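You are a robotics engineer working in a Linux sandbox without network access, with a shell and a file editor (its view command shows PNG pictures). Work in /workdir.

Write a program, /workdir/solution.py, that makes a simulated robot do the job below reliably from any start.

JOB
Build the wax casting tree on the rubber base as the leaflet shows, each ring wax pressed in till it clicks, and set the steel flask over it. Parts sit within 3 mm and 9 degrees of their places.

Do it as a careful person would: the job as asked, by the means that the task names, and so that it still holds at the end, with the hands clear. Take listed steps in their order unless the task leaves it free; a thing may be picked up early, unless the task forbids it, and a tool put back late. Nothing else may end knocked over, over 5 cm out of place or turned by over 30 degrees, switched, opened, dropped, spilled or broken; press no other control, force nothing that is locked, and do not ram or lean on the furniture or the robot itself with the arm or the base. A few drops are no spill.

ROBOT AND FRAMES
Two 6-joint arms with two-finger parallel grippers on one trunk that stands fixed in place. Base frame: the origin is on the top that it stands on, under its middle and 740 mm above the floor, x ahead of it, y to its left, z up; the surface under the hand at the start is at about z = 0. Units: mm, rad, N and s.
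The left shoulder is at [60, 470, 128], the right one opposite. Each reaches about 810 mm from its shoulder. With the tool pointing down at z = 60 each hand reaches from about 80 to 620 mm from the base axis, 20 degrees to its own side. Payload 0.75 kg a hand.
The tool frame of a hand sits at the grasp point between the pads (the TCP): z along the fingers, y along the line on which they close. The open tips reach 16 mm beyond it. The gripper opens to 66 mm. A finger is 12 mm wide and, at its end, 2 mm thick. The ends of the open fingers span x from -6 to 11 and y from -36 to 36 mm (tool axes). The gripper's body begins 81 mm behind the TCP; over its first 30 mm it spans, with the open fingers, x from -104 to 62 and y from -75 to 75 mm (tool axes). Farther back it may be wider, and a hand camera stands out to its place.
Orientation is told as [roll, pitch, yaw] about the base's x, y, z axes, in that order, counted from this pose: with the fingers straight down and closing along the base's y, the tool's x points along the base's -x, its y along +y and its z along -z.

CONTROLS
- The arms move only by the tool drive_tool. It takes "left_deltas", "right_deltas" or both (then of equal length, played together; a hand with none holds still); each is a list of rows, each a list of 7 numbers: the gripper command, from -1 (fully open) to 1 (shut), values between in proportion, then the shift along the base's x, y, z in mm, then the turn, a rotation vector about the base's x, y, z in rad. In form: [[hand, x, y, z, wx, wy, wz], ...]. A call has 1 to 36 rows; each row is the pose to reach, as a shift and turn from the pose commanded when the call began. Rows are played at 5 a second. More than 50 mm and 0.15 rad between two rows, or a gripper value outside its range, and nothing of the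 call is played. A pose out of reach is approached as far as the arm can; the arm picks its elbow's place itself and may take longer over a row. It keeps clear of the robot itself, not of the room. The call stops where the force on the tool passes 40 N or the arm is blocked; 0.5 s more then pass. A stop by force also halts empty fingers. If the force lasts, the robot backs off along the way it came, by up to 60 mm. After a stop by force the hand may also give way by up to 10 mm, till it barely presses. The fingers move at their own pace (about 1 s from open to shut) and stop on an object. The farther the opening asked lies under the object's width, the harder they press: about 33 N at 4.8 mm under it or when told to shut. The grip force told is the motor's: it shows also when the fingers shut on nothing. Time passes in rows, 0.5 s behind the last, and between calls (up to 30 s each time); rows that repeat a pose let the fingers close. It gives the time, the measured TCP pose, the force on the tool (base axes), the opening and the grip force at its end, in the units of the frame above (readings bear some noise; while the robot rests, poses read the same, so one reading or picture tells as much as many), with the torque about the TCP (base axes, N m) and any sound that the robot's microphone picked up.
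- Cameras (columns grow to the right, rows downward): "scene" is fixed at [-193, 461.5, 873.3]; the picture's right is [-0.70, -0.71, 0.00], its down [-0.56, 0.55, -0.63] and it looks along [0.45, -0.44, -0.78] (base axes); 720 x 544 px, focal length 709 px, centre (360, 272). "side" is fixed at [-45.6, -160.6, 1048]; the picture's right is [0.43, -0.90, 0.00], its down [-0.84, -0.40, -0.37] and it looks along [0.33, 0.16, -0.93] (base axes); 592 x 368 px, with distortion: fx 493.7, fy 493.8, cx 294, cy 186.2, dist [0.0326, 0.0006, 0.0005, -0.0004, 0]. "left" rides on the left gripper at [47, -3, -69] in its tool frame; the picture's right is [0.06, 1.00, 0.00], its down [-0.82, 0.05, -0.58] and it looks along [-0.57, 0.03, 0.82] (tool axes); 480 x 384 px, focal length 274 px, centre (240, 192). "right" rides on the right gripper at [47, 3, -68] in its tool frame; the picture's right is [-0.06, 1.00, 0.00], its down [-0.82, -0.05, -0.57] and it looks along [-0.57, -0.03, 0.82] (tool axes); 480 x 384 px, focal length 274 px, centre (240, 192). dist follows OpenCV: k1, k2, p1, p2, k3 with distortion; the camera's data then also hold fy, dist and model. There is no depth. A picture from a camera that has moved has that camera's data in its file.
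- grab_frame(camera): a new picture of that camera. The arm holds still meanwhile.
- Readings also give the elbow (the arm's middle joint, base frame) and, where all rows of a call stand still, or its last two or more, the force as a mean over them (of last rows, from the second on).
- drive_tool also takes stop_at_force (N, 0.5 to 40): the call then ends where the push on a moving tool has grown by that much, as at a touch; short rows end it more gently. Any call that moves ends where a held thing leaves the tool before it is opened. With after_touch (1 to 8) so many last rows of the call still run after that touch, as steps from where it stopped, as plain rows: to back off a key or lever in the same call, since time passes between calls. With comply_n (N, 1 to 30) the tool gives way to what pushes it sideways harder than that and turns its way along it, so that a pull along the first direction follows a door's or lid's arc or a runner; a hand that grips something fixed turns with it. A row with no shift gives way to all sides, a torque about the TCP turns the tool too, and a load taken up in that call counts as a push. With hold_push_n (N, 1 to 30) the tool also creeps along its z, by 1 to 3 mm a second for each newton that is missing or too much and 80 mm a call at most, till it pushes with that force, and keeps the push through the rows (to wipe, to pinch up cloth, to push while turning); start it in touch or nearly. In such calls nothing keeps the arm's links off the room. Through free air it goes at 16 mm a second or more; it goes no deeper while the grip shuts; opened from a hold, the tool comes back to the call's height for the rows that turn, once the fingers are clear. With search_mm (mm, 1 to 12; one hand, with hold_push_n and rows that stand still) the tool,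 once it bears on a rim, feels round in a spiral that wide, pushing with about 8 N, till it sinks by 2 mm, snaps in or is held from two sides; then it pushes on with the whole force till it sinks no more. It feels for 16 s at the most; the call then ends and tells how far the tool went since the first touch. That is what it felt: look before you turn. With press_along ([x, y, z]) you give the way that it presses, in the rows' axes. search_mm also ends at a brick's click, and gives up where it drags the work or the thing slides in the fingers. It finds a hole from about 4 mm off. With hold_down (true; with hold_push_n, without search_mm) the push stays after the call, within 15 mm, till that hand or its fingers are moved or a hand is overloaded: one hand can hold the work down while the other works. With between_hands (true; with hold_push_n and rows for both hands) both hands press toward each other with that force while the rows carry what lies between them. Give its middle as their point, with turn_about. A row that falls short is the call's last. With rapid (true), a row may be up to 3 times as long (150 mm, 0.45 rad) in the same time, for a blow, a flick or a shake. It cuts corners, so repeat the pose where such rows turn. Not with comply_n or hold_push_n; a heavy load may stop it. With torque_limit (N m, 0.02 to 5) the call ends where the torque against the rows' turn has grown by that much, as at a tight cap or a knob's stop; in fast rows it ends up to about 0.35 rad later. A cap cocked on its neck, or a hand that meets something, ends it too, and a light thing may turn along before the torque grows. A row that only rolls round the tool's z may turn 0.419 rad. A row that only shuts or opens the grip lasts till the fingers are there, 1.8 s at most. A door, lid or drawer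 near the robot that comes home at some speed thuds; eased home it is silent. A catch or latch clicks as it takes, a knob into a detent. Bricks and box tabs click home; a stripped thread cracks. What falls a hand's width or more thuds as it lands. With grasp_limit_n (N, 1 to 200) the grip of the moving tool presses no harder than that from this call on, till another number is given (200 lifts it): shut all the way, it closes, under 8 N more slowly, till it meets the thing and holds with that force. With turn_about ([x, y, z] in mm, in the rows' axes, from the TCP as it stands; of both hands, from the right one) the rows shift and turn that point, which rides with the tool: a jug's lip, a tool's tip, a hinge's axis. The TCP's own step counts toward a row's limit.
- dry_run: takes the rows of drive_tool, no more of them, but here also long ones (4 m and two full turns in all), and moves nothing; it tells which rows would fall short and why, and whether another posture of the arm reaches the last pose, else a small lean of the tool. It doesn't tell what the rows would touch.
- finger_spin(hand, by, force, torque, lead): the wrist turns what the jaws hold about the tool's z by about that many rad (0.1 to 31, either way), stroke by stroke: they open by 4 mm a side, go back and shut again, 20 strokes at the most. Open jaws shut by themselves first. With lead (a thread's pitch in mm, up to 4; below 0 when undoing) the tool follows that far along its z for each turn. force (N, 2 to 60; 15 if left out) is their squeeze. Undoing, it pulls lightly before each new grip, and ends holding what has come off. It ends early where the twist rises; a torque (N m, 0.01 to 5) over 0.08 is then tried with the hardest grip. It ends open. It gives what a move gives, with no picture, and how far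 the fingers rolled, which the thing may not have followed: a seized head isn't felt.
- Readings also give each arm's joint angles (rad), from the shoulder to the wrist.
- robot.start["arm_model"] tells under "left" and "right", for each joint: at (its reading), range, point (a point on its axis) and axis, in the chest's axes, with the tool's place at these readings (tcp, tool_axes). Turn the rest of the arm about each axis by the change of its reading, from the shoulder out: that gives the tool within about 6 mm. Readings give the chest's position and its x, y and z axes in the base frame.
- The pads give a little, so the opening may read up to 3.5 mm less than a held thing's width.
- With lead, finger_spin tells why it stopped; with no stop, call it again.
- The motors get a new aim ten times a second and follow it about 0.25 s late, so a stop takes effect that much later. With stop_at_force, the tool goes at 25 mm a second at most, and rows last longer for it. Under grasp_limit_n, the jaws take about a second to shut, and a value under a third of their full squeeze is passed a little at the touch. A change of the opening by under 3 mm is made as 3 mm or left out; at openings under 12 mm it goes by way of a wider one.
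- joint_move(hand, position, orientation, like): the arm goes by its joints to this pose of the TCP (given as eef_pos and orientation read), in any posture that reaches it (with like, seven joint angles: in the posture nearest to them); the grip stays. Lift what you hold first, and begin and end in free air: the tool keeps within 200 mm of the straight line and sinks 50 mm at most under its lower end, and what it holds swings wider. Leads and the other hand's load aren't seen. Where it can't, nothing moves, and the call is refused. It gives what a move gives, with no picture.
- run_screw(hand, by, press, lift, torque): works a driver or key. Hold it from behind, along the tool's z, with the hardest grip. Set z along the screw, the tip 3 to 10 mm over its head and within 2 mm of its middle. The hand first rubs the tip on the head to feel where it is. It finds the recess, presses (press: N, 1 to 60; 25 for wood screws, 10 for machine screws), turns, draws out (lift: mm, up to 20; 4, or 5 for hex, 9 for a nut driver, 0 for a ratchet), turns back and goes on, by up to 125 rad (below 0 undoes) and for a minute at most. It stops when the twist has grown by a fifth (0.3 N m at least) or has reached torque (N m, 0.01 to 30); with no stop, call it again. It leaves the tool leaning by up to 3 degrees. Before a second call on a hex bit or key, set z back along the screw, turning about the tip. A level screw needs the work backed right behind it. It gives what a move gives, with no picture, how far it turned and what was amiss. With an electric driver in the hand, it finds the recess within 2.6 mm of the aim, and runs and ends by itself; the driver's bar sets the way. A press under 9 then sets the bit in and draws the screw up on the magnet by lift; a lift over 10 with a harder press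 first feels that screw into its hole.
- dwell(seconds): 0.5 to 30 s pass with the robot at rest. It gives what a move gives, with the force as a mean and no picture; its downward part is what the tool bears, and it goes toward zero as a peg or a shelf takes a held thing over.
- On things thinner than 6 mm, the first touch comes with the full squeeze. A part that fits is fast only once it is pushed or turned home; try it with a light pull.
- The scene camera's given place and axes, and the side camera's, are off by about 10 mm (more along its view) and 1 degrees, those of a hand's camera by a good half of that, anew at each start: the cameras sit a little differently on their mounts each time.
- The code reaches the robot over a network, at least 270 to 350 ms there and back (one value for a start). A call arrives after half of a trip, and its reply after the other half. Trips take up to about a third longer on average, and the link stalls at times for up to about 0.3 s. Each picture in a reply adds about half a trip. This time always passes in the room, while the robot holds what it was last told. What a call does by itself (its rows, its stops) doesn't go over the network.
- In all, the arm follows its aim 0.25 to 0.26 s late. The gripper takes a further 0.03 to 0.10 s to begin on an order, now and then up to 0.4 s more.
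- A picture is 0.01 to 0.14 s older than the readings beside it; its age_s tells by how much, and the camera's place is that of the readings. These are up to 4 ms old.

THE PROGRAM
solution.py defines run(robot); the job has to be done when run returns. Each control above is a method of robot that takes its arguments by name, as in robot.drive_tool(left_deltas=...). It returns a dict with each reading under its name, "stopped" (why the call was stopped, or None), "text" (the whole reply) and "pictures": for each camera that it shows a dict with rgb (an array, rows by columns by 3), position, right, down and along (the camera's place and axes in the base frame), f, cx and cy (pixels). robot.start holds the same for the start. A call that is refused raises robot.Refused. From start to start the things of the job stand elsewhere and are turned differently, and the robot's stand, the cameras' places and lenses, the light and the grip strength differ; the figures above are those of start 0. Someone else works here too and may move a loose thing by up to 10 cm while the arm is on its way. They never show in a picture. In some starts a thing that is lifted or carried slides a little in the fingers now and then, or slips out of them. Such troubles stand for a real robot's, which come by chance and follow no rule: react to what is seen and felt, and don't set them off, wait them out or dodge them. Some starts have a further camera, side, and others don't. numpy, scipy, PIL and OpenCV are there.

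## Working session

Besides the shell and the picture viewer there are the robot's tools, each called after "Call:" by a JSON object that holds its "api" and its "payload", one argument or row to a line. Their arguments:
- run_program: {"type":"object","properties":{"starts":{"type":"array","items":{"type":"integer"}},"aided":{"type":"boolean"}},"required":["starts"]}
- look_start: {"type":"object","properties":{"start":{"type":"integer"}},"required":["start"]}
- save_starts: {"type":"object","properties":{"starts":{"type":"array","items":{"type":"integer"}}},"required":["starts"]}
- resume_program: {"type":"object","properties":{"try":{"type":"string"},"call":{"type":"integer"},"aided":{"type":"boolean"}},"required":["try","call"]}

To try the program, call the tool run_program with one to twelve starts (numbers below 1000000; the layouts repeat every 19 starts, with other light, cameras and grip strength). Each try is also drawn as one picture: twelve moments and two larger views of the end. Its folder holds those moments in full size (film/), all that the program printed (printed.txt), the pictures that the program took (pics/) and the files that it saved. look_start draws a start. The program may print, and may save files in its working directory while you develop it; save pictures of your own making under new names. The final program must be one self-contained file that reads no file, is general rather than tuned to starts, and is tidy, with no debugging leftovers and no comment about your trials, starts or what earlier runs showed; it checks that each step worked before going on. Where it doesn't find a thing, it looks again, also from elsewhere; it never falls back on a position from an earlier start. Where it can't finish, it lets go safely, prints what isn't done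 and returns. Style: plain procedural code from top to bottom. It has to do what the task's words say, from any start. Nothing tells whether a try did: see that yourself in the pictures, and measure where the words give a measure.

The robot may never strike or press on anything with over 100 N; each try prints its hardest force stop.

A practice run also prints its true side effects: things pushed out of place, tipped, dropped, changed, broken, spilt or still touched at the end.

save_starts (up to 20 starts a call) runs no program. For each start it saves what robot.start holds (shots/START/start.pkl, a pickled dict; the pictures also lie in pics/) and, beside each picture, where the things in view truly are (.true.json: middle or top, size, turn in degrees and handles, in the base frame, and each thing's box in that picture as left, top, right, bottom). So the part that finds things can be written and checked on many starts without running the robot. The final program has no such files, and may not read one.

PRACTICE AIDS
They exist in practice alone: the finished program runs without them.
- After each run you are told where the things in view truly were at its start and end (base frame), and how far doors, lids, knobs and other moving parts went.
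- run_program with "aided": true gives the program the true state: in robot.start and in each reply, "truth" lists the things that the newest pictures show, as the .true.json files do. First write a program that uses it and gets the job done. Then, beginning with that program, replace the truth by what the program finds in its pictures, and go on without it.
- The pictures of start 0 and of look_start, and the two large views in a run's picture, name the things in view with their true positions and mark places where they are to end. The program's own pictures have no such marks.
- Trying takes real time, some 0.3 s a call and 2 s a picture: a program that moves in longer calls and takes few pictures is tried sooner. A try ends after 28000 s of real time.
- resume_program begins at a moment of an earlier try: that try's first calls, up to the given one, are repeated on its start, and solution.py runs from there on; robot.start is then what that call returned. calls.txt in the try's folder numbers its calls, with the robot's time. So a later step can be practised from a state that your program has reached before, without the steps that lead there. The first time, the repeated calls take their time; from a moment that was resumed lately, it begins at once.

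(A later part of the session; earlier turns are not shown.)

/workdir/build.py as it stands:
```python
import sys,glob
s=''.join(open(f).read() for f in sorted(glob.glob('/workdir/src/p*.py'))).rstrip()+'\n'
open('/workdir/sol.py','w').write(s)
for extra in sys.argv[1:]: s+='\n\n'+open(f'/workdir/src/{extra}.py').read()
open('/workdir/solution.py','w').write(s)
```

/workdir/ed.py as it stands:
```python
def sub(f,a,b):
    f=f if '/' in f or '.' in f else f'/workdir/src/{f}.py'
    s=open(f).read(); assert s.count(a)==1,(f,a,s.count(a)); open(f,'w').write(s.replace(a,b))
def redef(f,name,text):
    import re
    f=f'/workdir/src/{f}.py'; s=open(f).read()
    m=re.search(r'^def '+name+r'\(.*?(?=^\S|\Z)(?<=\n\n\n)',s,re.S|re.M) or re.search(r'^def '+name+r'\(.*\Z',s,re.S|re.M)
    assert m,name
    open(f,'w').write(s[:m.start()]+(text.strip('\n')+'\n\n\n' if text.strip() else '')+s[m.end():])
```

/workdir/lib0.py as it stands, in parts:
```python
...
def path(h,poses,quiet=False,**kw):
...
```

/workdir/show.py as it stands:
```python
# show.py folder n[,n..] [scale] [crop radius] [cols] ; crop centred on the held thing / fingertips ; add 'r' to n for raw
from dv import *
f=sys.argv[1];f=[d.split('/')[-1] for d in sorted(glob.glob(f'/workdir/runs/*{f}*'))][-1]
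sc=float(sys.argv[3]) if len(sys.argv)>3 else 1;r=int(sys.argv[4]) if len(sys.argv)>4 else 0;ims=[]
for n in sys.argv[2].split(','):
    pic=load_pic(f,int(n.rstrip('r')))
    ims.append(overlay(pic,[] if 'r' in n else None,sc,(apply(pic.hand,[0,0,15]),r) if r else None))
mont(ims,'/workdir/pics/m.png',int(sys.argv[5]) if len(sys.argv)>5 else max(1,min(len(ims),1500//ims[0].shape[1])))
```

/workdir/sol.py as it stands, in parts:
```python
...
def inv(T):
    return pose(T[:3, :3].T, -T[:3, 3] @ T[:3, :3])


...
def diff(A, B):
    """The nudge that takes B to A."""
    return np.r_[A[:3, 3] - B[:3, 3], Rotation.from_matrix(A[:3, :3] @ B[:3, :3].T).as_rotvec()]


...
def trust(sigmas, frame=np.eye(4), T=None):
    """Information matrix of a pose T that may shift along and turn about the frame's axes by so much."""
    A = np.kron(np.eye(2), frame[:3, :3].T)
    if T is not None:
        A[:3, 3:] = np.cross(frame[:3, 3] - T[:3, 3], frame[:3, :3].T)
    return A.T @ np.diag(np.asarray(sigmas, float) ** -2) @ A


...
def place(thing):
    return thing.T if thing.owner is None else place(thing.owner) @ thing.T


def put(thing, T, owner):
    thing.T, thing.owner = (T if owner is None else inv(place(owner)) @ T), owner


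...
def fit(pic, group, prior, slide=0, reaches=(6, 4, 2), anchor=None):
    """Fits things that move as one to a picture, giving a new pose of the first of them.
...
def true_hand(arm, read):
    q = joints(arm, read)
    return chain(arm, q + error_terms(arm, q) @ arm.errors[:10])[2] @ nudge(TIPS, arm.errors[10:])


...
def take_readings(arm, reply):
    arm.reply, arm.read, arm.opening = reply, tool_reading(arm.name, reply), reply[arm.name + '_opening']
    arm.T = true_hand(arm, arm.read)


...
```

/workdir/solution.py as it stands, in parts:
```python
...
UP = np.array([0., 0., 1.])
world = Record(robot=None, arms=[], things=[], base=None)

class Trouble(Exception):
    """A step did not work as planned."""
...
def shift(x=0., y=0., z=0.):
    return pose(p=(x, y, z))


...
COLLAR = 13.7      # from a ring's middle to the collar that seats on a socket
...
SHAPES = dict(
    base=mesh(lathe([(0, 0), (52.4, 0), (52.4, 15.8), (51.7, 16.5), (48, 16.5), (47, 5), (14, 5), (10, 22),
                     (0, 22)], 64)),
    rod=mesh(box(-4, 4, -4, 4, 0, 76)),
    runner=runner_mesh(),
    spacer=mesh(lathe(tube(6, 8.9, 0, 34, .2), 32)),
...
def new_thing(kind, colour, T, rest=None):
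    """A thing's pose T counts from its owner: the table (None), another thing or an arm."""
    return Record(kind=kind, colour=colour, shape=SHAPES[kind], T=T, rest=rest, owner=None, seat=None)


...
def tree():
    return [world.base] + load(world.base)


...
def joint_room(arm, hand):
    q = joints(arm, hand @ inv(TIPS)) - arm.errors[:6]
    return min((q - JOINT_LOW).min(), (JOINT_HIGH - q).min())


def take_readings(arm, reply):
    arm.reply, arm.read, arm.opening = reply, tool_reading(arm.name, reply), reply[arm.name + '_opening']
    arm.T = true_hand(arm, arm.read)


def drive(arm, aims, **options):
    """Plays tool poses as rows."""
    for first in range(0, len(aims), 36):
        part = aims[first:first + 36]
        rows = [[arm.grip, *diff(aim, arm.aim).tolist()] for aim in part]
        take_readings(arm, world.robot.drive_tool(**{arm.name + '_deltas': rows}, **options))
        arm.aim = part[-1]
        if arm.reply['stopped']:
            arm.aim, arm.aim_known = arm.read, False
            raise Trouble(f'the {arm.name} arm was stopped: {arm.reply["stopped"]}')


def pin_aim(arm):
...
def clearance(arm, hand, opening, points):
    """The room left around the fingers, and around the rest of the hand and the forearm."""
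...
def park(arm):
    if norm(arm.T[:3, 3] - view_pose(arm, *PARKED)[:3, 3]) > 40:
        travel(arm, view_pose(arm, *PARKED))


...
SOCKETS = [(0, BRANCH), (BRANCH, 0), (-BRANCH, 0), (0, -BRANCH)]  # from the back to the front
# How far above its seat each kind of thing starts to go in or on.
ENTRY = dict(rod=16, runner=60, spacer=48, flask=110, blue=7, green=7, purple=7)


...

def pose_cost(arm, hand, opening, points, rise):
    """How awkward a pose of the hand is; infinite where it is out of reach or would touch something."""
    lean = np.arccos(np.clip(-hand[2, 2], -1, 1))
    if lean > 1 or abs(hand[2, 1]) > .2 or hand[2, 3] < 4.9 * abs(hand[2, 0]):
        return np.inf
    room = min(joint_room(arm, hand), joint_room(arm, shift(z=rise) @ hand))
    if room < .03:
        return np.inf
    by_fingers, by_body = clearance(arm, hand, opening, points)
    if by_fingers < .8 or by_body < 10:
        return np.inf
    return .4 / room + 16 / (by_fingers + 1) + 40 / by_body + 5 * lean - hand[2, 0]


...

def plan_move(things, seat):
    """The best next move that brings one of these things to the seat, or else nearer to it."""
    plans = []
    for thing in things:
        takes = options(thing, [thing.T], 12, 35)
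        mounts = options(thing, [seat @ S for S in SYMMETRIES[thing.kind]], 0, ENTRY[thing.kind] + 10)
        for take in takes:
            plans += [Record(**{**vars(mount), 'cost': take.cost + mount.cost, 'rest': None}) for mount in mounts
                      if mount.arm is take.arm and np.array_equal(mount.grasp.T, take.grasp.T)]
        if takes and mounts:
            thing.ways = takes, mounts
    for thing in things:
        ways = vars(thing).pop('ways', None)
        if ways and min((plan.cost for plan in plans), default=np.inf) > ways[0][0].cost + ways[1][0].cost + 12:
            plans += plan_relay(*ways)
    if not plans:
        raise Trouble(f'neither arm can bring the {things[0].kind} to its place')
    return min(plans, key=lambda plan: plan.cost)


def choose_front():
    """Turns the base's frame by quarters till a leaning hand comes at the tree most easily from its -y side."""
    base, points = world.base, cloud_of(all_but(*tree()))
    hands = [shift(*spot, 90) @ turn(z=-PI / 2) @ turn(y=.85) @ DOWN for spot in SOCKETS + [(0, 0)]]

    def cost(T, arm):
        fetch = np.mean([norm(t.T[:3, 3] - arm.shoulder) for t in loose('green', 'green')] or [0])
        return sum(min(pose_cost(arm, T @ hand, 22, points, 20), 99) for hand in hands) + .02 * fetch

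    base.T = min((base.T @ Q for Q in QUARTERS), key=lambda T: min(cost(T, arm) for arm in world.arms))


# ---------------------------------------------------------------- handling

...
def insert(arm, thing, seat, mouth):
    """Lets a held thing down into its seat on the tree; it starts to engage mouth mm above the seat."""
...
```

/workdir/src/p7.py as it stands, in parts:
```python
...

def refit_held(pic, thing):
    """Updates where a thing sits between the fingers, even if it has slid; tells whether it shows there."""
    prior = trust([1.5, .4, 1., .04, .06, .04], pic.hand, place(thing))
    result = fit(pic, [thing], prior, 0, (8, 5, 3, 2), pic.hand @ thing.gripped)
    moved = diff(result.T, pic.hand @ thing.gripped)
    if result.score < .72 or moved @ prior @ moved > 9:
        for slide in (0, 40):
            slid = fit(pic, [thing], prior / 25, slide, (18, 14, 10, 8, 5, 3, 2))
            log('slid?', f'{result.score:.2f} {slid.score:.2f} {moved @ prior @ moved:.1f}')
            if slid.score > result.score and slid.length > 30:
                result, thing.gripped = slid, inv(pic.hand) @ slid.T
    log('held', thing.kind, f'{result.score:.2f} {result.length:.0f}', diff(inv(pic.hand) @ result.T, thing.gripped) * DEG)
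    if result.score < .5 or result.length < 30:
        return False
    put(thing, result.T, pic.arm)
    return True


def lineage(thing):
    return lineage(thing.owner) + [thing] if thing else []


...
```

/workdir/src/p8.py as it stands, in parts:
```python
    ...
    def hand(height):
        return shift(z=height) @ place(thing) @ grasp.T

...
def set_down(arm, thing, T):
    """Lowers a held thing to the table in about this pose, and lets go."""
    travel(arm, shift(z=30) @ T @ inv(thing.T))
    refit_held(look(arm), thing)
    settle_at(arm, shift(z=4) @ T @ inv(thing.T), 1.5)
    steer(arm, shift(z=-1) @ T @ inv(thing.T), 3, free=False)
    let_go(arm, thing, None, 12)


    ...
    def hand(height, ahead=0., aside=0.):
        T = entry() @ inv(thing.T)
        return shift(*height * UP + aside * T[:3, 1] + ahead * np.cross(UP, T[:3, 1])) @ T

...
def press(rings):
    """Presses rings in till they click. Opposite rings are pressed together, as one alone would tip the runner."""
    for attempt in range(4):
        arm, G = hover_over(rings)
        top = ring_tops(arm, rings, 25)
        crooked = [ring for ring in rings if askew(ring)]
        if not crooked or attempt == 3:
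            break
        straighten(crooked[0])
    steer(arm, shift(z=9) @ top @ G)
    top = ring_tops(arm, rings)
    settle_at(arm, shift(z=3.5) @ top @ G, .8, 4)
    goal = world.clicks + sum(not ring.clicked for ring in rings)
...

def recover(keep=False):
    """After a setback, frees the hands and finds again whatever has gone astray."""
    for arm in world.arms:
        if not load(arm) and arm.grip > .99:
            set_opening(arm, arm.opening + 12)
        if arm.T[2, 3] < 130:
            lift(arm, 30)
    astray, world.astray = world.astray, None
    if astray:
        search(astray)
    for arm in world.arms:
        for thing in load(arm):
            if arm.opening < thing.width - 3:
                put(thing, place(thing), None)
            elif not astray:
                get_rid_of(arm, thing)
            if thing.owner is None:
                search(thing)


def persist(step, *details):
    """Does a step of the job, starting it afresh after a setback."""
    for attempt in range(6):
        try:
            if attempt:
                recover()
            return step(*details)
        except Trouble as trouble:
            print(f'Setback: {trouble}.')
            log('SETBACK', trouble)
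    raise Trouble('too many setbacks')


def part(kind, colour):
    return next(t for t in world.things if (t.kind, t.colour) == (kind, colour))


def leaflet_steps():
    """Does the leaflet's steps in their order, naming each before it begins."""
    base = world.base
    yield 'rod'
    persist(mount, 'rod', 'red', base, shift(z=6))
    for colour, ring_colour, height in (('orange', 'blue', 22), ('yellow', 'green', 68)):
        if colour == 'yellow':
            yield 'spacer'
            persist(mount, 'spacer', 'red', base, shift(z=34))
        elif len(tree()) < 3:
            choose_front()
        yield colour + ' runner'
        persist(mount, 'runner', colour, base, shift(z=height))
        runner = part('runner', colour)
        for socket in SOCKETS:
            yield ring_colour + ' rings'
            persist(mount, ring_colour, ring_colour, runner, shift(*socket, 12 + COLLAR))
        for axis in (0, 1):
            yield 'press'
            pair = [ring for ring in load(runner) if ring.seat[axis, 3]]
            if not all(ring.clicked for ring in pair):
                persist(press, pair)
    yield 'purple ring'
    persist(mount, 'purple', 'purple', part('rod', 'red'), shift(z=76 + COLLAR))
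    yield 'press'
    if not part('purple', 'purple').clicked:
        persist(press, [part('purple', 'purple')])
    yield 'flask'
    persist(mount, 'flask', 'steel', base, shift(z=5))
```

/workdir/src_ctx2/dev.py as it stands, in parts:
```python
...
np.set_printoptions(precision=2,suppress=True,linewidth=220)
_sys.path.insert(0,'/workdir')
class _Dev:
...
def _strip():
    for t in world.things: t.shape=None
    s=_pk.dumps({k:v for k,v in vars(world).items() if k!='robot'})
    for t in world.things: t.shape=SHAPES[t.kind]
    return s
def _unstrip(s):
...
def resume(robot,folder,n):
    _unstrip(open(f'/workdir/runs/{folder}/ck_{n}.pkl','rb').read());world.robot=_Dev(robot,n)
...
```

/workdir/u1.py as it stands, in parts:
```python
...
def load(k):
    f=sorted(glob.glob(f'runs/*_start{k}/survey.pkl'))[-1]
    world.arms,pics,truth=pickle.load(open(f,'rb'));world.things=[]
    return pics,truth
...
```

```bash
cd /workdir && cat > /tmp/e.py <<'EOF'
from ed import *
sub('p1',"world = Record(robot=None, arms=[], things=[], base=None)","world = Record(robot=None, arms=[], things=[], base=None, astray=None, clicks=0)")
sub('p1',"""rest=rest, owner=None, seat=None)
""","""rest=rest, owner=None, seat=None, clicked=False)


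def title(thing):
    return f'{thing.colour} {"ring" if thing.kind == thing.colour else thing.kind}'
""")
sub('p3',"""        take_readings(arm, world.robot.drive_tool(**{arm.name + '_deltas': rows}, **options))
        arm.aim = part[-1]
""","""        try:
            take_readings(arm, world.robot.drive_tool(**{arm.name + '_deltas': rows}, **options))
        except world.robot.Refused as refusal:
            raise Trouble(f'a move was refused: {refusal}')
        arm.aim = part[-1]
        world.clicks += sum(str(arm.reply.get('heard')).count(sound) for sound in ('snap', 'click'))
""")
redef('p6','pose_cost','''
def pose_cost(arm, hand, opening, points, rise, slack=0.):
    """How awkward a pose of the hand is; infinite where it is out of reach or would touch something."""
    lean = np.arccos(np.clip(-hand[2, 2], -1, 1))
    if lean > 1 + .15 * slack or abs(hand[2, 1]) > .2 + .1 * slack or hand[2, 3] + slack < 4.9 * abs(hand[2, 0]):
        return np.inf
    room = min(joint_room(arm, hand), joint_room(arm, shift(z=rise) @ hand)) + .04 * slack
    if room < .03:
        return np.inf
    by_fingers, by_body = np.add(clearance(arm, hand, opening, points), [2.3 * slack, 6 * slack])
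    if by_fingers < .8 or by_body < 10:
        return np.inf
    return .4 / room + 16 / (by_fingers + 1) + 40 / by_body + 5 * lean - hand[2, 0]
''')
sub('p6',"def plan_move(things, seat):","def plan_move(things, seat, rise):")
sub('p6',"0, ENTRY[thing.kind] + 10)","0, rise)")
sub('p6','''# How far above its seat each kind of thing starts to go in or on.
ENTRY = dict(rod=16, runner=60, spacer=48, flask=110, blue=7, green=7, purple=7)
''','')
sub('p6',"""key=lambda T: min(cost(T, arm) for arm in world.arms))
""","""key=lambda T: min(cost(T, arm) for arm in world.arms))
    for thing in load(base):
        thing.T = thing.seat
""")
sub('p7',"return lineage(thing.owner) + [thing] if thing else []","return lineage(thing.owner) + [thing] if hasattr(thing, 'kind') else []")
sub('p8',"def recover(keep=False):","def recover():")
redef('p8','leaflet_steps','''
def build_tree():
    """Does the leaflet's steps in their order."""
    base = world.base = part('base', 'black')
    persist(mount, 'rod', 'red', base, shift(z=6))
    if len(tree()) < 3:
        choose_front()
    for colour, ring_colour, height in (('orange', 'blue', 22), ('yellow', 'green', 68)):
        if colour == 'yellow':
            persist(mount, 'spacer', 'red', base, shift(z=34))
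        persist(mount, 'runner', colour, base, shift(z=height))
        runner = part('runner', colour)
        for socket in SOCKETS:
            persist(mount, ring_colour, ring_colour, runner, shift(*socket, 12 + COLLAR))
        for axis in (0, 1):
            persist(press, [ring for ring in load(runner) if ring.seat[axis, 3]])
    persist(mount, 'purple', 'purple', part('rod', 'red'), shift(z=76 + COLLAR))
    persist(press, [part('purple', 'purple')])
    persist(mount, 'flask', 'steel', base, shift(z=5))


def run(robot):
    world.robot = robot
    try:
        survey()
        checkpoint('survey')
        build_tree()
    except Trouble as trouble:
        print(f'Giving up: {trouble}.')
    for arm in world.arms:
        park(arm)
''')
sub('p8','''as one alone would tip the runner."""
''','''as one alone would tip the runner."""
    if all(ring.clicked for ring in rings):
        return
''')
sub('p8','''            return step(*details)
''','''            step(*details)
            return checkpoint(step.__name__)
''')
sub('dev',"_sys.path.insert(0,'/workdir')","_sys.path.insert(0,'/workdir');DEG=np.r_[1,1,1,57.3,57.3,57.3]")
sub('dev',"    for t in world.things: t.shape=SHAPES[t.kind]\n    for a in","    for t in world.things: t.shape=SHAPES[t.kind];vars(t).setdefault('seat',None);vars(t).setdefault('clicked',False)\n    for a in")
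EOF
PYTHONPATH=. python3 /tmp/e.py
cat > src/full.py <<'EOF'
_run=run
def run(robot):
    _run(_Dev(robot))
EOF
cat > res.py <<'EOF'
# res.py folder n [stop after k checkpoints] : builds a solution that resumes from a checkpoint
import sys,glob,os
f=sorted(glob.glob(f'/workdir/runs/*{sys.argv[1]}*'))[-1].split('/')[-1];n=int(sys.argv[2]);k=int(sys.argv[3]) if len(sys.argv)>3 else 10**6
open('/workdir/src/resume.py','w').write(f'''
class _Stop(Exception): pass
_ck=checkpoint
def checkpoint(tag=''):
    _ck(tag)
    if world.robot.n>={n}+{k}: raise _Stop
def survey(): pass
_run=run
def run(robot):
    resume(robot,{f!r},{n})
    try: _run(world.robot)
    except _Stop: pass
''')
os.system('python3 build.py dev resume');print(f,n)
EOF
python3 build.py dev full; grep -n "^def \|^[A-Z_]* = " solution.py | wc -l; python3 -c "
import ast;ast.parse(open('solution.py').read())"; python3 -m pyflakes solution.py 2>/dev/null | head; cat u1.py
```

```text
169
import sys,pickle,glob,time
from sol import *
import sol
np.set_printoptions(precision=1,suppress=True,linewidth=200)
NAMES={'rubber sprue base':('base','black'),'red sprue rod':('rod','red'),'orange wax runner':('runner','orange'),'red wax spacer':('spacer','red'),'yellow wax runner':('runner','yellow'),'steel casting flask':('flask','steel'),'blue ring wax':('blue','blue'),'green ring wax':('green','green'),'purple ring wax':('purple','purple'),'casting leaflet':('leaflet',None)}
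def load(k):
    f=sorted(glob.glob(f'runs/*_start{k}/survey.pkl'))[-1]
    world.arms,pics,truth=pickle.load(open(f,'rb'));world.things=[]
    return pics,truth
def compare(truth):
    out=[]
    for t in truth:
        key=NAMES.get(t['name'])
        if not key: continue
        c=np.array(t['centre'],float)
        cand=[(norm((apply(place(u),u.shape.middle)-c)[:2]),u) for u in world.things if (u.kind,u.colour)==key]
        if not cand: out.append(key[0]+':NONE');continue
        d,u=min(cand,key=lambda x:x[0])
        s=f'{key[0][:3]}:{d:.1f}'
        if u.kind in('green','purple','runner','rod','blue'):
            per=RESTS[u.kind][u.rest][1]
            e=(yaw_of(u.T)-np.radians(t['yaw'])+per/2)%per-per/2
            s+=f'/{np.degrees(e):.0f}'
        out.append(s)
    return ' '.join(out)
if __name__=='__main__':
  for k in map(int,sys.argv[1:]):
    pics,truth=load(k);t0=time.time()
    understand(pics)
    print(k,f'{time.time()-t0:.0f}s',compare(truth),[t.kind[0] for t in world.things if t.colour=='wood'],flush=True)
    print('   ',[ (TIPS@a.camera)[:3,3] for a in world.arms],[a.errors[10:13] for a in world.arms])
    pickle.dump((world.arms,[(t.kind,t.colour,t.T,t.rest) for t in world.things]),open(f'shots/{k}/world.pkl','wb'))
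```

Call:
{"api": "run_program", "payload": {
  "starts": [0],
  "aided": true
}}

```text
start 0: the program crashed; ended at 135 s after 71 calls; force stops 0; side effects: tree rod is still touched; picture: runs/023_start0/film.png
truly, at the start (base frame, mm): rubber sprue base middle [222.0, 23.0, 11.0], turned -16.0 degrees; red sprue rod middle [360.0, 120.0, 42.0], turned -90.0 degrees; orange wax runner middle [100.0, 189.0, 6.0], turned 65.0 degrees; red wax spacer middle [405.0, -145.0, 17.0], turned 177.0 degrees; yellow wax runner middle [442.0, 409.0, 6.0], turned -158.0 degrees; steel casting flask middle [372.0, -364.0, 60.0], turned -162.0 degrees; blue ring wax middle [270.0, 310.0, 25.0], turned 0.0 degrees; blue ring wax middle [270.0, 270.0, 25.0], turned 0.0 degrees; blue ring wax middle [270.0, 230.0, 25.0], turned 0.0 degrees; blue ring wax middle [270.0, 190.0, 25.0], turned 0.0 degrees; green ring wax middle [247.0, -87.0, 4.0], turned 140.0 degrees; green ring wax middle [416.0, -50.0, 4.0], turned -109.0 degrees; green ring wax middle [116.0, -90.0, 4.0], turned 36.0 degrees; green ring wax middle [407.0, 3.0, 4.0], turned -64.0 degrees; purple ring wax middle [311.0, -221.0, 5.0], turned -68.0 degrees; casting leaflet middle [586.0, 73.0, 133.0], turned -84.0 degrees
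truly, at the end (base frame, mm): rubber sprue base middle [222.0, 23.0, 11.0], turned -16.0 degrees; red sprue rod middle [222.0, 23.0, 54.0], turned 74.0 degrees; orange wax runner middle [100.0, 189.0, 6.0], turned 65.0 degrees; red wax spacer middle [405.0, -145.0, 17.0], turned 177.0 degrees; yellow wax runner middle [442.0, 409.0, 6.0], turned -158.0 degrees; steel casting flask middle [372.0, -364.0, 60.0], turned -162.0 degrees; blue ring wax middle [270.0, 310.0, 25.0], turned 0.0 degrees; blue ring wax middle [270.0, 270.0, 25.0], turned 0.0 degrees; blue ring wax middle [270.0, 230.0, 25.0], turned 0.0 degrees; blue ring wax middle [270.0, 190.0, 25.0], turned 0.0 degrees; green ring wax middle [247.0, -87.0, 4.0], turned 140.0 degrees; green ring wax middle [416.0, -50.0, 4.0], turned -109.0 degrees; green ring wax middle [116.0, -90.0, 4.0], turned 36.0 degrees; green ring wax middle [407.0, 3.0, 4.0], turned -64.0 degrees; purple ring wax middle [311.0, -221.0, 5.0], turned -68.0 degrees; casting leaflet middle [586.0, 73.0, 133.0], turned -84.0 degrees
Traceback (most recent call last):
  File "solution.py", line 1616, in run
    _run(_Dev(robot))
    ~~~~^^^^^^^^^^^^^
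  File "solution.py", line 1555, in run
    build_tree()
    ~~~~~~~~~~^^
  File "solution.py", line 1533, in build_tree
    persist(mount, 'rod', 'red', base, shift(z=6))
    ~~~~~~~^^^^^^^^^^^^^^^^^^^^^^^^^^^^^^^^^^^^^^^
  File "solution.py", line 1518, in persist
    step(*details)
    ~~~~^^^^^^^^^^
  File "solution.py", line 1478, in mount
    insert(held[0].owner, held[0], parent, seat)
    ~~~~~~^^^^^^^^^^^^^^^^^^^^^^^^^^^^^^^^^^^^^^
  File "solution.py", line 1367, in insert
    log('PECK', thing.kind, offset * DEG, arm.reply[arm.name + '_mean force'])
                                          ~~~~~~~~~^^^^^^^^^^^^^^^^^^^^^^^^^^
KeyError: 'left_mean force'
```

```bash
cd /workdir && cat runs/023_start0/log.txt; tail -8 runs/023_start0/replies.txt; wc -l solution.py; grep -rh "mean" runs/02[0-2]*/log.txt runs/02[0-2]*/printed.txt | head -5; cat src/e1.py
```

```text
#46 CHECKPOINT survey real 71s sim 72s
#46 PLAN rod left 5 None [225.33  22.8    6.  ] 8.0 [-0.  0. -1.]
#49 refit rod 0.90 120 [-1.71 -0.36 -0.37  0.03 -0.03  0.15] [-0.37  0.03 -0.03  0.15]
#51 refit rod 0.93 150 [ 0.64 -0.28 -0.32 -0.03  0.01  0.12] [-0.68  0.01 -0.02  0.12]
#55 refit rod 0.98 301 [ 0.48  0.06 -1.1   0.07  0.02  0.11] [-1.78  0.08  0.    0.11]
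#59 gripped rod 6.9 33.4 [-0.39  0.4  -0.03 -0.09 -0.11 -0.01]
#61 slid? 0.63 0.66 0.1
#61 slid? 0.66 0.64 0.1
#61 held rod 0.66 345 [0. 0. 0. 0. 0. 0.]
#61 CHECKPOINT picked real 100s sim 118s
#63 held rod 0.78 366 [ 2.31 -0.37  0.16  0.34  1.96  0.01]
#63 refit base 1.00 336 [-0.33  1.03  0.26 -0.02 -0.   -0.  ] [ 0.26 -0.02 -0.   -0.  ]
#63 hole 0.50 0.25 -15.5 73.52454836090641
#65 held rod 0.80 364 [ 2.34 -0.37  0.04  0.34  1.91  0.23]
#65 refit base 1.00 331 [ 0.39 -0.33 -0.25 -0.04 -0.   -0.  ] [ 0.   -0.06 -0.01 -0.  ]
#65 hole 0.61 0.22 1.0 74.52455858204969
#67 held rod 0.80 367 [ 2.47 -0.39  0.05  0.37  2.04  0.08]
#67 refit base 1.00 345 [-0.3   0.15  0.87 -0.01  0.01  0.  ] [ 0.87 -0.07  0.    0.  ]
#71 held rod 0.75 333 [ 1.49 -0.26 -0.06  0.28  1.12  0.05]
#71 refit base 1.00 358 [-0.08  0.25 -0.23  0.04 -0.    0.  ] [ 0.64 -0.03 -0.    0.  ]
#59 t115.5 drive {'left_deltas': 2, 'grasp_limit_n': 200} [364.7, 120.2, 52.6] F[-3.7, 4.9, 0.3] o6.9 g33.4 
#60 t117.8 drive {'left_deltas': 7} [364.9, 120.8, 79.7] F[1.0, -1.2, -6.6] o6.9 g32.9 
#62 t124.1 drive {'left_deltas': 24} [221.4, 21.9, 107.9] F[-1.5, 2.0, 3.0] o6.9 g32.9 
#64 t126.5 drive {'left_deltas': 4} [219.5, 22.6, 103.6] F[1.1, -3.3, 4.2] o6.9 g32.3 
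#66 t129.1 drive {'left_deltas': 6} [219.3, 23.3, 79.5] F[-1.0, -1.2, 4.1] o6.9 g33.4 
#68 t131.1 drive {'left_deltas': 3} [219.9, 23.9, 75.5] F[1.4, -5.3, 3.1] o6.9 g33.1 
#69 t132.5 drive {'left_deltas': 3} [220.0, 23.9, 75.6] F[-0.2, -0.7, -4.2] o6.9 g33.3 
#70 t134.6 drive {'left_deltas': 6} [219.7, 24.5, 65.5] F[0.0, 1.4, 3.1] o6.9 g33.2 
1616 solution.py
def run(robot):
    resume(robot,'021_start0',198)
    arm=world.arms[0];n=arm.name
    for x,y in ((130,60),(330,330)):
        G=shift(x,y,0)@turn(z=-1.2)@DOWN
        travel(arm,shift(z=25)@G);settle_at(arm,shift(z=4)@G,.8,2)
        q0=joints(arm,arm.aim);qr0=joints(arm,arm.read);J=jacobian(arm,qr0,arm.T[:3,3]);log('Jz',J[2],'lag',(qr0-q0)*1e3)
        out=np.r_[G[:2,3]-arm.shoulder[:2],0];out/=norm(out)
        for ratio in (1,1.6,.5):
          for f in (2,5,8,11,14,17,20,24,28,32,0):
            if f and arm.reply[n+'_ft_force'][2]>27: continue
            q=q0-J[2]*f/1000/np.array([43,265,227/ratio,10,37,10])
            drive(arm,joint_rows(arm,[q]*4))
            F=np.array(arm.reply[n+'_mean force']);d=diff(arm.T,G)
            log(ratio,f,'Fz %.1f Fr %.1f z %.1f r %.1f tilt %.1f'%(F[2],F@out,d[2],d[:3]@out,57.3*d[3:]@np.cross(UP,out)),((joints(arm,arm.read)-q-qr0+q0)*1e3).round(),arm.reply['stopped'] or '')
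        steer(arm,shift(z=30)@G)
```

```bash
cd /workdir && python3 show.py 023 55,61,63,67 3 110 2
```

```text
(no output)
```

View /workdir/pics/m.png

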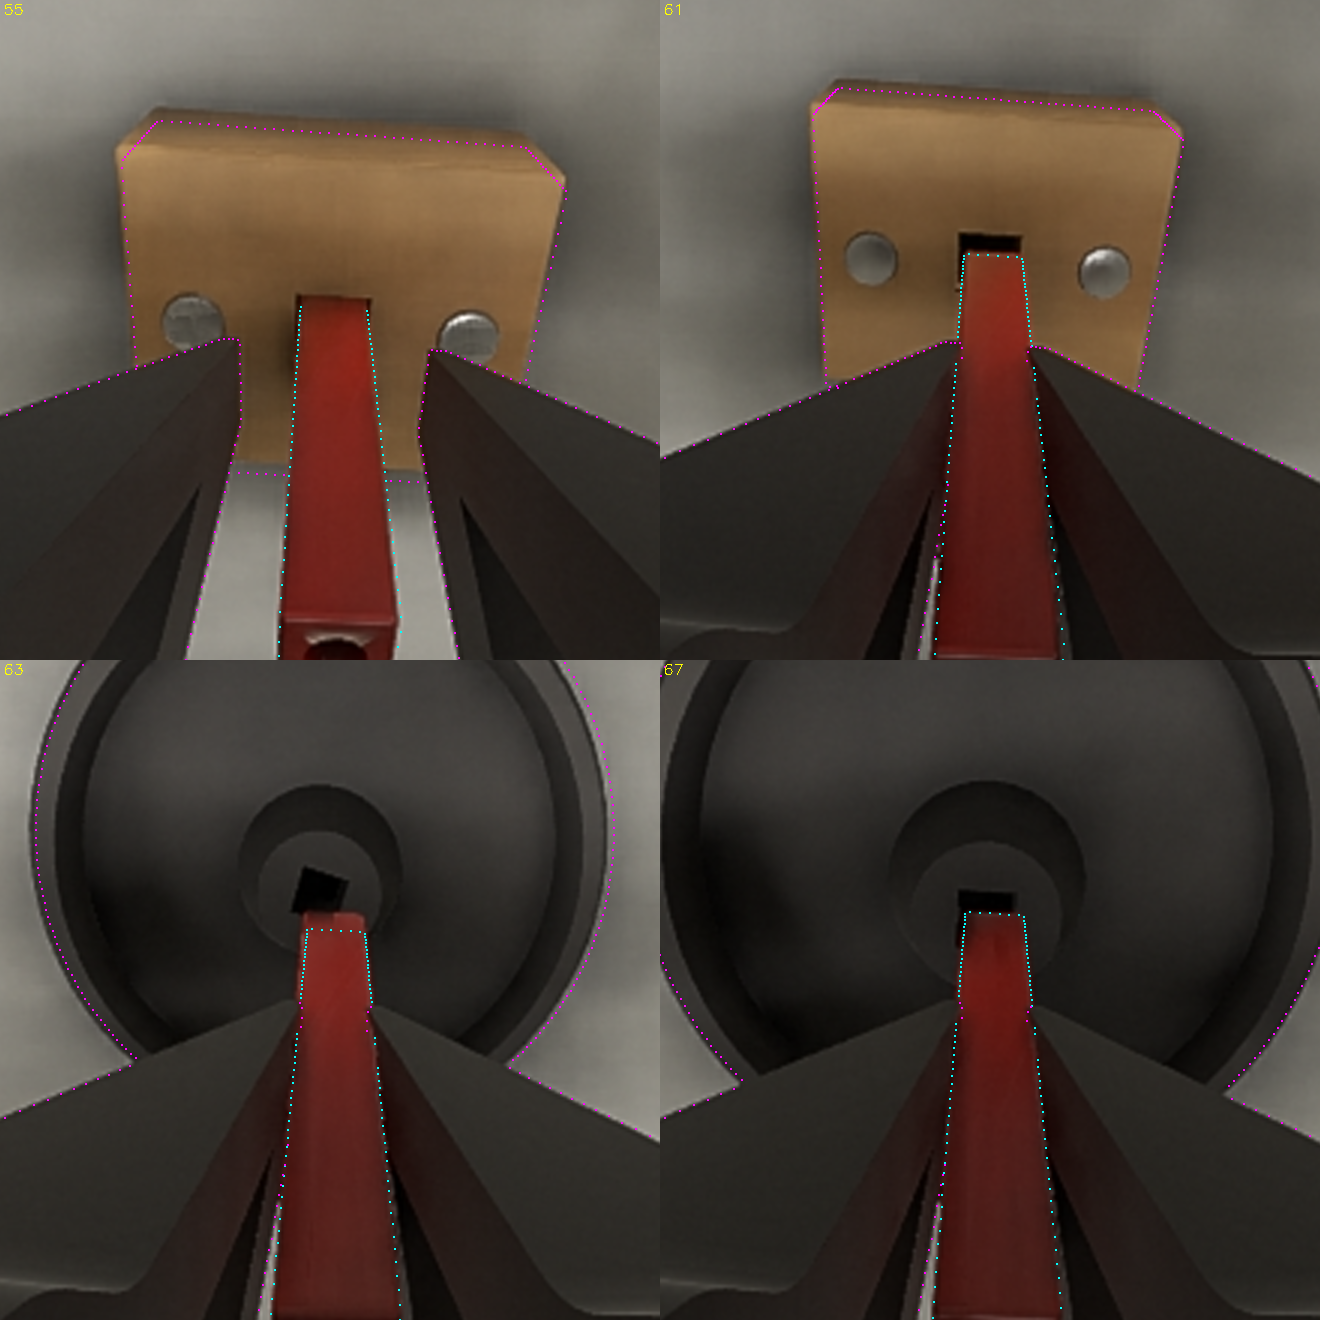

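```bash
cd /workdir && cat > /tmp/e.py <<'EOF'
from ed import *
s=open('src/p8.py').read().replace("arm.reply[arm.name + '_mean force']","arm.force");open('src/p8.py','w').write(s)
sub('p3',"    arm.T = true_hand(arm, arm.read)\n","    arm.force = np.array(reply.get(arm.name + '_mean force', reply[arm.name + '_ft_force']))\n    arm.T = true_hand(arm, arm.read)\n")
redef('p7','refit_held','''
def refit_held(pic, thing):
    """Updates where a thing sits between the fingers, even if it has slid; tells whether it shows there."""
    prior = trust([1.5, .4, 1., .04, .06, .04], pic.hand, place(thing))
    result = fit(pic, [thing], prior, 0, (8, 5, 3, 2), pic.hand @ thing.gripped)
    moved = diff(result.T, pic.hand @ thing.gripped)
    strained = moved @ prior @ moved > 9
    if result.score < .72 or strained:
        slid = max((fit(pic, [thing], prior / 25, slide, (18, 14, 10, 8, 5, 3, 2)) for slide in (0, 40)),
                   key=lambda r: r.score * (r.length > 30))
        log('slid?', f'{result.score:.2f} {slid.score:.2f} {moved @ prior @ moved:.1f}')
        if slid.score > result.score + (-.03 if strained else .12):
            result, thing.gripped = slid, inv(pic.hand) @ slid.T
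            log('SLID')
    log('held', thing.kind, f'{result.score:.2f} {result.length:.0f}', diff(inv(pic.hand) @ result.T, thing.gripped) * DEG)
    if result.score < .45 or result.length < 30:
        return False
    put(thing, result.T, pic.arm)
    return True
''')
EOF
PYTHONPATH=. python3 /tmp/e.py; python3 res.py 023 46
```

```text
023_start0 46
```

Call:
{"api": "resume_program", "payload": {
  "try": "023_start0",
  "call": 46,
  "aided": true
}}

```text
start 0: the program ran to its end; ended at 661 s after 338 calls; force stops 0; side effects: none; picture: runs/024_start0/film.png
truly, at the start (base frame, mm): rubber sprue base middle [222.0, 23.0, 11.0], turned -16.0 degrees; red sprue rod middle [360.0, 120.0, 42.0], turned -90.0 degrees; orange wax runner middle [100.0, 189.0, 6.0], turned 65.0 degrees; red wax spacer middle [405.0, -145.0, 17.0], turned 177.0 degrees; yellow wax runner middle [442.0, 409.0, 6.0], turned -158.0 degrees; steel casting flask middle [372.0, -364.0, 60.0], turned -162.0 degrees; blue ring wax middle [270.0, 310.0, 25.0], turned 0.0 degrees; blue ring wax middle [270.0, 270.0, 25.0], turned 0.0 degrees; blue ring wax middle [270.0, 230.0, 25.0], turned 0.0 degrees; blue ring wax middle [270.0, 190.0, 25.0], turned 0.0 degrees; green ring wax middle [247.0, -87.0, 4.0], turned 140.0 degrees; green ring wax middle [416.0, -50.0, 4.0], turned -109.0 degrees; green ring wax middle [116.0, -90.0, 4.0], turned 36.0 degrees; green ring wax middle [407.0, 3.0, 4.0], turned -64.0 degrees; purple ring wax middle [311.0, -221.0, 5.0], turned -68.0 degrees; casting leaflet middle [586.0, 73.0, 133.0], turned -84.0 degrees
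truly, at the end (base frame, mm): rubber sprue base middle [222.0, 23.0, 11.0], turned -15.0 degrees; red sprue rod middle [221.0, 23.0, 44.0], turned 76.0 degrees; orange wax runner middle [206.0, 12.0, 27.0], turned -14.0 degrees; red wax spacer middle [405.0, -145.0, 17.0], turned 177.0 degrees; yellow wax runner middle [442.0, 409.0, 6.0], turned -158.0 degrees; steel casting flask middle [372.0, -364.0, 60.0], turned -162.0 degrees; blue ring wax middle [270.0, 310.0, 25.0], turned 0.0 degrees; blue ring wax middle [270.0, 270.0, 25.0], turned 0.0 degrees; blue ring wax middle [270.0, 230.0, 25.0], turned 0.0 degrees; blue ring wax middle [270.0, 190.0, 25.0], turned 0.0 degrees; green ring wax middle [247.0, -87.0, 4.0], turned 140.0 degrees; green ring wax middle [416.0, -50.0, 4.0], turned -109.0 degrees; green ring wax middle [116.0, -90.0, 4.0], turned 36.0 degrees; green ring wax middle [407.0, 3.0, 4.0], turned -64.0 degrees; purple ring wax middle [311.0, -221.0, 5.0], turned -68.0 degrees
Setback: the left arm was stopped: stopped in row 12 (left hand): the held thing left the tool; the commanded pose is now the measured one.
Setback: the orange runner is nowhere to be seen.
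Setback: the orange runner does not show where it was.
Setback: the orange runner is nowhere to be seen.
Setback: the orange runner does not show where it was.
Setback: the orange runner is nowhere to be seen.
Giving up: too many setbacks.
```

```bash
cd /workdir && head -75 runs/024_start0/log.txt | cut -c1-150
```

```text
#46 CHECKPOINT survey real 0s sim 0s
#46 PLAN rod left 5 None [225.33  22.8    6.  ] 8.0 [-0.  0. -1.]
#49 refit rod 0.90 118 [-1.59 -0.24 -0.41  0.04 -0.02  0.49] [-0.41  0.04 -0.02  0.49]
#51 refit rod 0.92 150 [ 0.26 -0.18 -0.23  0.03  0.02 -0.19] [-0.64  0.07 -0.   -0.19]
#54 refit rod 0.96 300 [ 0.69 -0.12 -0.99  0.03  0.01 -0.06] [-1.63  0.1   0.   -0.06]
#58 gripped rod 6.9 33.3 [-1.32 -0.05 -0.88  0.11 -0.05 -0.11]
#60 slid? 0.63 0.63 0.9
#60 held rod 0.63 374 [ 1.9  -0.37 -0.15  0.53  1.24  0.05]
#60 CHECKPOINT picked real 15s sim 94s
#62 held rod 0.79 364 [ 0.7  -0.08 -0.18  0.2   0.19 -0.22]
#62 refit base 0.99 332 [-0.12  1.14  0.48  0.   -0.03 -0.  ] [ 0.48  0.   -0.03 -0.  ]
#62 hole 0.65 0.25 -15.5 73.52454633009876
#64 held rod 0.79 364 [ 0.61 -0.07 -0.3   0.16  0.02  0.13]
#64 refit base 1.00 336 [ 0.02 -0.27 -0.44 -0.02  0.02 -0.  ] [ 0.04 -0.02 -0.   -0.  ]
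#64 hole 0.54 0.22 2.5 76.024544876376
#66 held rod 0.77 365 [ 0.82 -0.09 -0.33  0.14  0.16  0.17]
#66 refit base 1.00 351 [-0.08 -0.06  0.57 -0.01  0.01  0.  ] [ 0.62 -0.03  0.01  0.  ]
#71 held rod 0.74 339 [ 1.01 -0.05 -0.34  0.08  0.29 -0.02]
#71 refit base 0.99 362 [-0.28  0.33  0.01  0.01 -0.02  0.  ] [ 0.63 -0.02 -0.01  0.  ]
#71 PECK rod [ 0.38 -0.2  -3.68  0.05 -0.09  0.09] [-0.2 -0.6 10. ]
#74 held rod 0.77 365 [ 0.8  -0.03 -0.35  0.05  0.11  0.02]
#74 refit base 1.00 346 [ 0.17  0.74 -0.46 -0.02  0.01  0.  ] [ 0.17 -0.04  0.    0.  ]
#79 held rod 0.79 337 [ 0.89  0.02 -0.41 -0.02  0.12 -0.08]
#79 refit base 1.00 359 [ 0.07 -0.31  0.31  0.05 -0.01  0.  ] [ 0.49  0.01 -0.01  0.  ]
#79 PECK rod [-0.04  0.16 -5.86  0.12 -0.11  0.21] [ 1.5 -0.6  4. ]
#80 SLIDE rod [-0.57 -0.22 -0.66 -0.06 -0.06  0.23] [ 0.1 -0.9  4.2]
#83 refit base 1.00 353 [ 0.05  0.06 -0.6  -0.04 -0.   -0.  ] [-0.12 -0.03 -0.01  0.  ]
#83 refit rod 1.00 140 [ 0.05 -0.04  0.02  0.25  0.58  0.52] [0.02 0.25 0.58 0.52]
#83 CHECKPOINT mount real 47s sim 133s
#83 PLAN runner left 6 None [225.15  24.44  21.88] 16.5 [-0.  0. -1.]
#86 refit runner 0.96 715 [ 0.17  0.22  1.66 -0.01  0.03 -0.12] [ 1.66 -0.01  0.03 -0.12]
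#89 refit runner 0.97 807 [-0.33  0.06 -0.32  0.1  -0.02  0.08] [1.34 0.09 0.01 0.08]
#92 refit runner 0.97 773 [ 0.08  0.1  -0.01  0.08  0.08 -0.07] [ 1.33  0.16  0.09 -0.07]
#94 gripped runner 16.2 32.6 [ 0.11 -0.9   0.1  -0.04  0.03 -0.19]
#96 held runner 0.92 811 [-0.01 -0.02 -0.18 -0.07 -0.03 -0.16]
#96 CHECKPOINT picked real 62s sim 154s
#97 SETBACK the left arm was stopped: stopped in row 12 (left hand): the held thing left the tool; the commanded pose is now the measured one
#191 SETBACK the orange runner is nowhere to be seen
#191 PLAN runner left 6 None [225.15  24.44  21.88] 16.5 [ 0.  0. -1.]
#195 refit runner 0.29 256 [ -12.36    3.63 -152.9     1.37    0.27    1.65] [ 0.14 -0.01 -0.01  1.65]
#195 SETBACK the orange runner does not show where it was
#287 SETBACK the orange runner is nowhere to be seen
#287 PLAN runner left 6 None [225.15  24.44  21.88] 16.5 [ 0.  0. -1.]
#291 refit runner 0.28 265 [ -12.65    3.94 -152.89    1.38    0.26    0.77] [ 0.15 -0.   -0.01  0.76]
#291 SETBACK the orange runner does not show where it was
#383 SETBACK the orange runner is nowhere to be seen
```

```bash
cd /workdir && grep -n "#9[4-9]\|#10[0-3]" runs/024_start0/replies.txt | cut -c1-300; ls runs/024_start0/v | sort -n | sed -n 12,24p | tr '\n' ' '; python3 show.py 024 96r,102r,104r,106r 1.5 0 2
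```

```text
34:#94 t151.1 drive {'left_deltas': 2, 'grasp_limit_n': 200} [100.4, 186.5, 24.9] F[1.3, -2.3, 7.3] o16.2 g32.6 
35:#95 t153.5 drive {'left_deltas': 8} [100.1, 185.0, 59.0] F[0.6, -0.9, -7.3] o16.2 g33.2 
36:#97 t158.1 drive {'left_deltas': 12} [205.7, 14.0, 139.5] F[-2.5, 5.8, -2.3] o0.0 g25.9 {'stopped': 'stopped in row 12 (left hand): the held thing left the tool; the commanded pose is now the measured one', 'heard': 'thud', 'stopped in row 12 (left hand)': 'the held thing left the tool; the comma
37:#98 t160.5 drive {'left_deltas': 8} [206.3, 11.7, 177.9] F[0.6, -1.7, -6.0] o0.0 g25.4 
38:#99 t161.7 joint {} [205.5, 12.8, 176.0] F[4.6, -14.0, 3.2] o0.0 g25.7 
39:#100 t165.9 drive {'left_deltas': 17} [195.4, 52.1, 193.7] F[5.3, -15.2, 4.3] o0.0 g26.1 
40:#101 t168.8 drive {'left_deltas': 2} [195.4, 52.1, 193.8] F[-0.7, 3.6, -0.9] o65.9 g0.1 
41:#103 t171.1 drive {'left_deltas': 4} [210.5, -1.4, 199.4] F[3.7, -10.5, 4.9] o65.9 g0.1 
86.pkl 89.pkl 92.pkl 96.pkl 102.pkl 104.pkl 106.pkl 108.pkl 110.pkl 112.pkl 114.pkl 116.pkl 118.pkl 
```

View /workdir/pics/m.png

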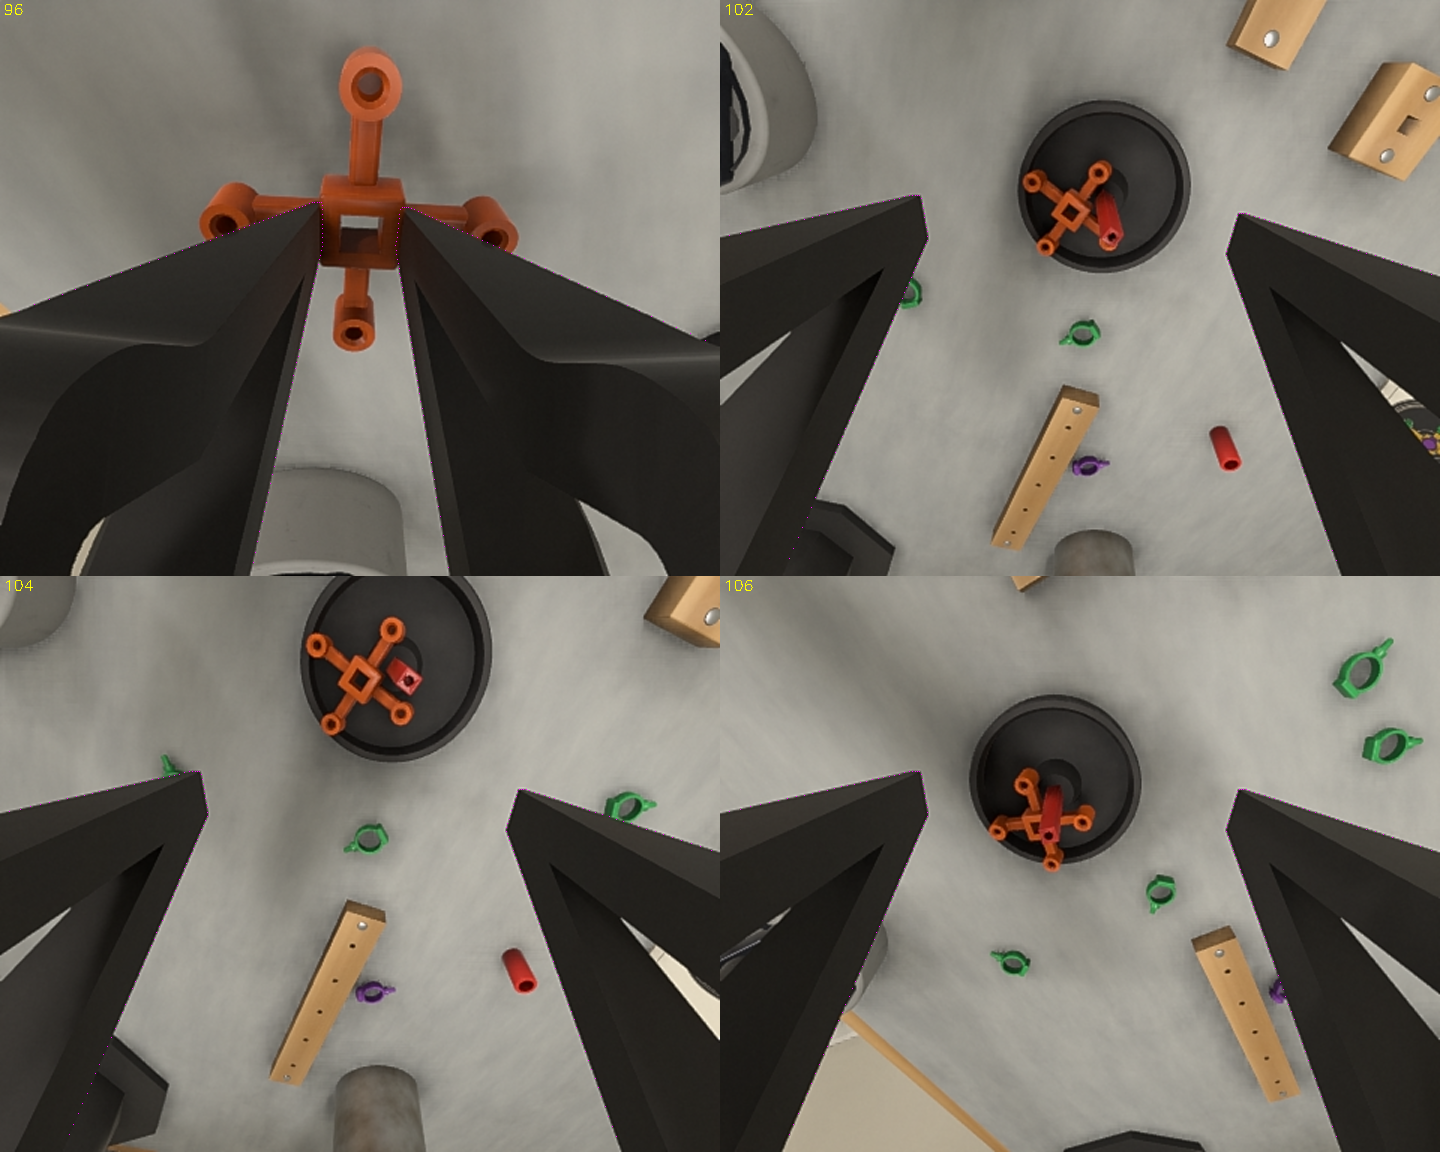

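```bash
cd /workdir && cat > /tmp/e.py <<'EOF'
from ed import *
sub('res.py',"def survey(): pass\n","def survey(): pass\n{'' if os.environ.get('REC') else 'def recover(): raise _Stop'}\n")
EOF
PYTHONPATH=. python3 /tmp/e.py; python3 res.py 024 96
```

```text
024_start0 96
```

Call:
{"api": "resume_program", "payload": {
  "try": "024_start0",
  "call": 96,
  "aided": true
}}

```text
start 0: the program ran to its end; ended at 429 s after 154 calls; force stops 0; side effects: none; picture: runs/025_start0/film.png
truly, at the start (base frame, mm): rubber sprue base middle [222.0, 23.0, 11.0], turned -16.0 degrees; red sprue rod middle [360.0, 120.0, 42.0], turned -90.0 degrees; orange wax runner middle [100.0, 189.0, 6.0], turned 65.0 degrees; red wax spacer middle [405.0, -145.0, 17.0], turned 177.0 degrees; yellow wax runner middle [442.0, 409.0, 6.0], turned -158.0 degrees; steel casting flask middle [372.0, -364.0, 60.0], turned -162.0 degrees; blue ring wax middle [270.0, 310.0, 25.0], turned 0.0 degrees; blue ring wax middle [270.0, 270.0, 25.0], turned 0.0 degrees; blue ring wax middle [270.0, 230.0, 25.0], turned 0.0 degrees; blue ring wax middle [270.0, 190.0, 25.0], turned 0.0 degrees; green ring wax middle [247.0, -87.0, 4.0], turned 140.0 degrees; green ring wax middle [416.0, -50.0, 4.0], turned -109.0 degrees; green ring wax middle [116.0, -90.0, 4.0], turned 36.0 degrees; green ring wax middle [407.0, 3.0, 4.0], turned -64.0 degrees; purple ring wax middle [311.0, -221.0, 5.0], turned -68.0 degrees; casting leaflet middle [586.0, 73.0, 133.0], turned -84.0 degrees
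truly, at the end (base frame, mm): rubber sprue base middle [222.0, 22.0, 11.0], turned -15.0 degrees; red sprue rod middle [222.0, 21.0, 44.0], turned 74.0 degrees; orange wax runner middle [222.0, 21.0, 28.0], turned -16.0 degrees; red wax spacer middle [376.0, -51.0, 17.0], turned -147.0 degrees; yellow wax runner middle [442.0, 409.0, 6.0], turned -158.0 degrees; steel casting flask middle [372.0, -364.0, 60.0], turned -162.0 degrees; blue ring wax middle [230.0, 48.0, 43.0], turned -17.0 degrees; blue ring wax middle [248.0, 14.0, 43.0], turned -14.0 degrees; blue ring wax middle [196.0, 29.0, 43.0], turned 164.0 degrees; blue ring wax middle [214.0, -5.0, 43.0], turned -17.0 degrees; green ring wax middle [247.0, -87.0, 4.0], turned 140.0 degrees; green ring wax middle [416.0, -50.0, 4.0], turned -109.0 degrees; green ring wax middle [116.0, -90.0, 4.0], turned 36.0 degrees; green ring wax middle [407.0, 3.0, 4.0], turned -64.0 degrees; purple ring wax middle [311.0, -221.0, 5.0], turned -68.0 degrees; casting leaflet middle [586.0, 73.0, 133.0], turned -84.0 degrees
Setback: the red spacer does not show where it was.
```

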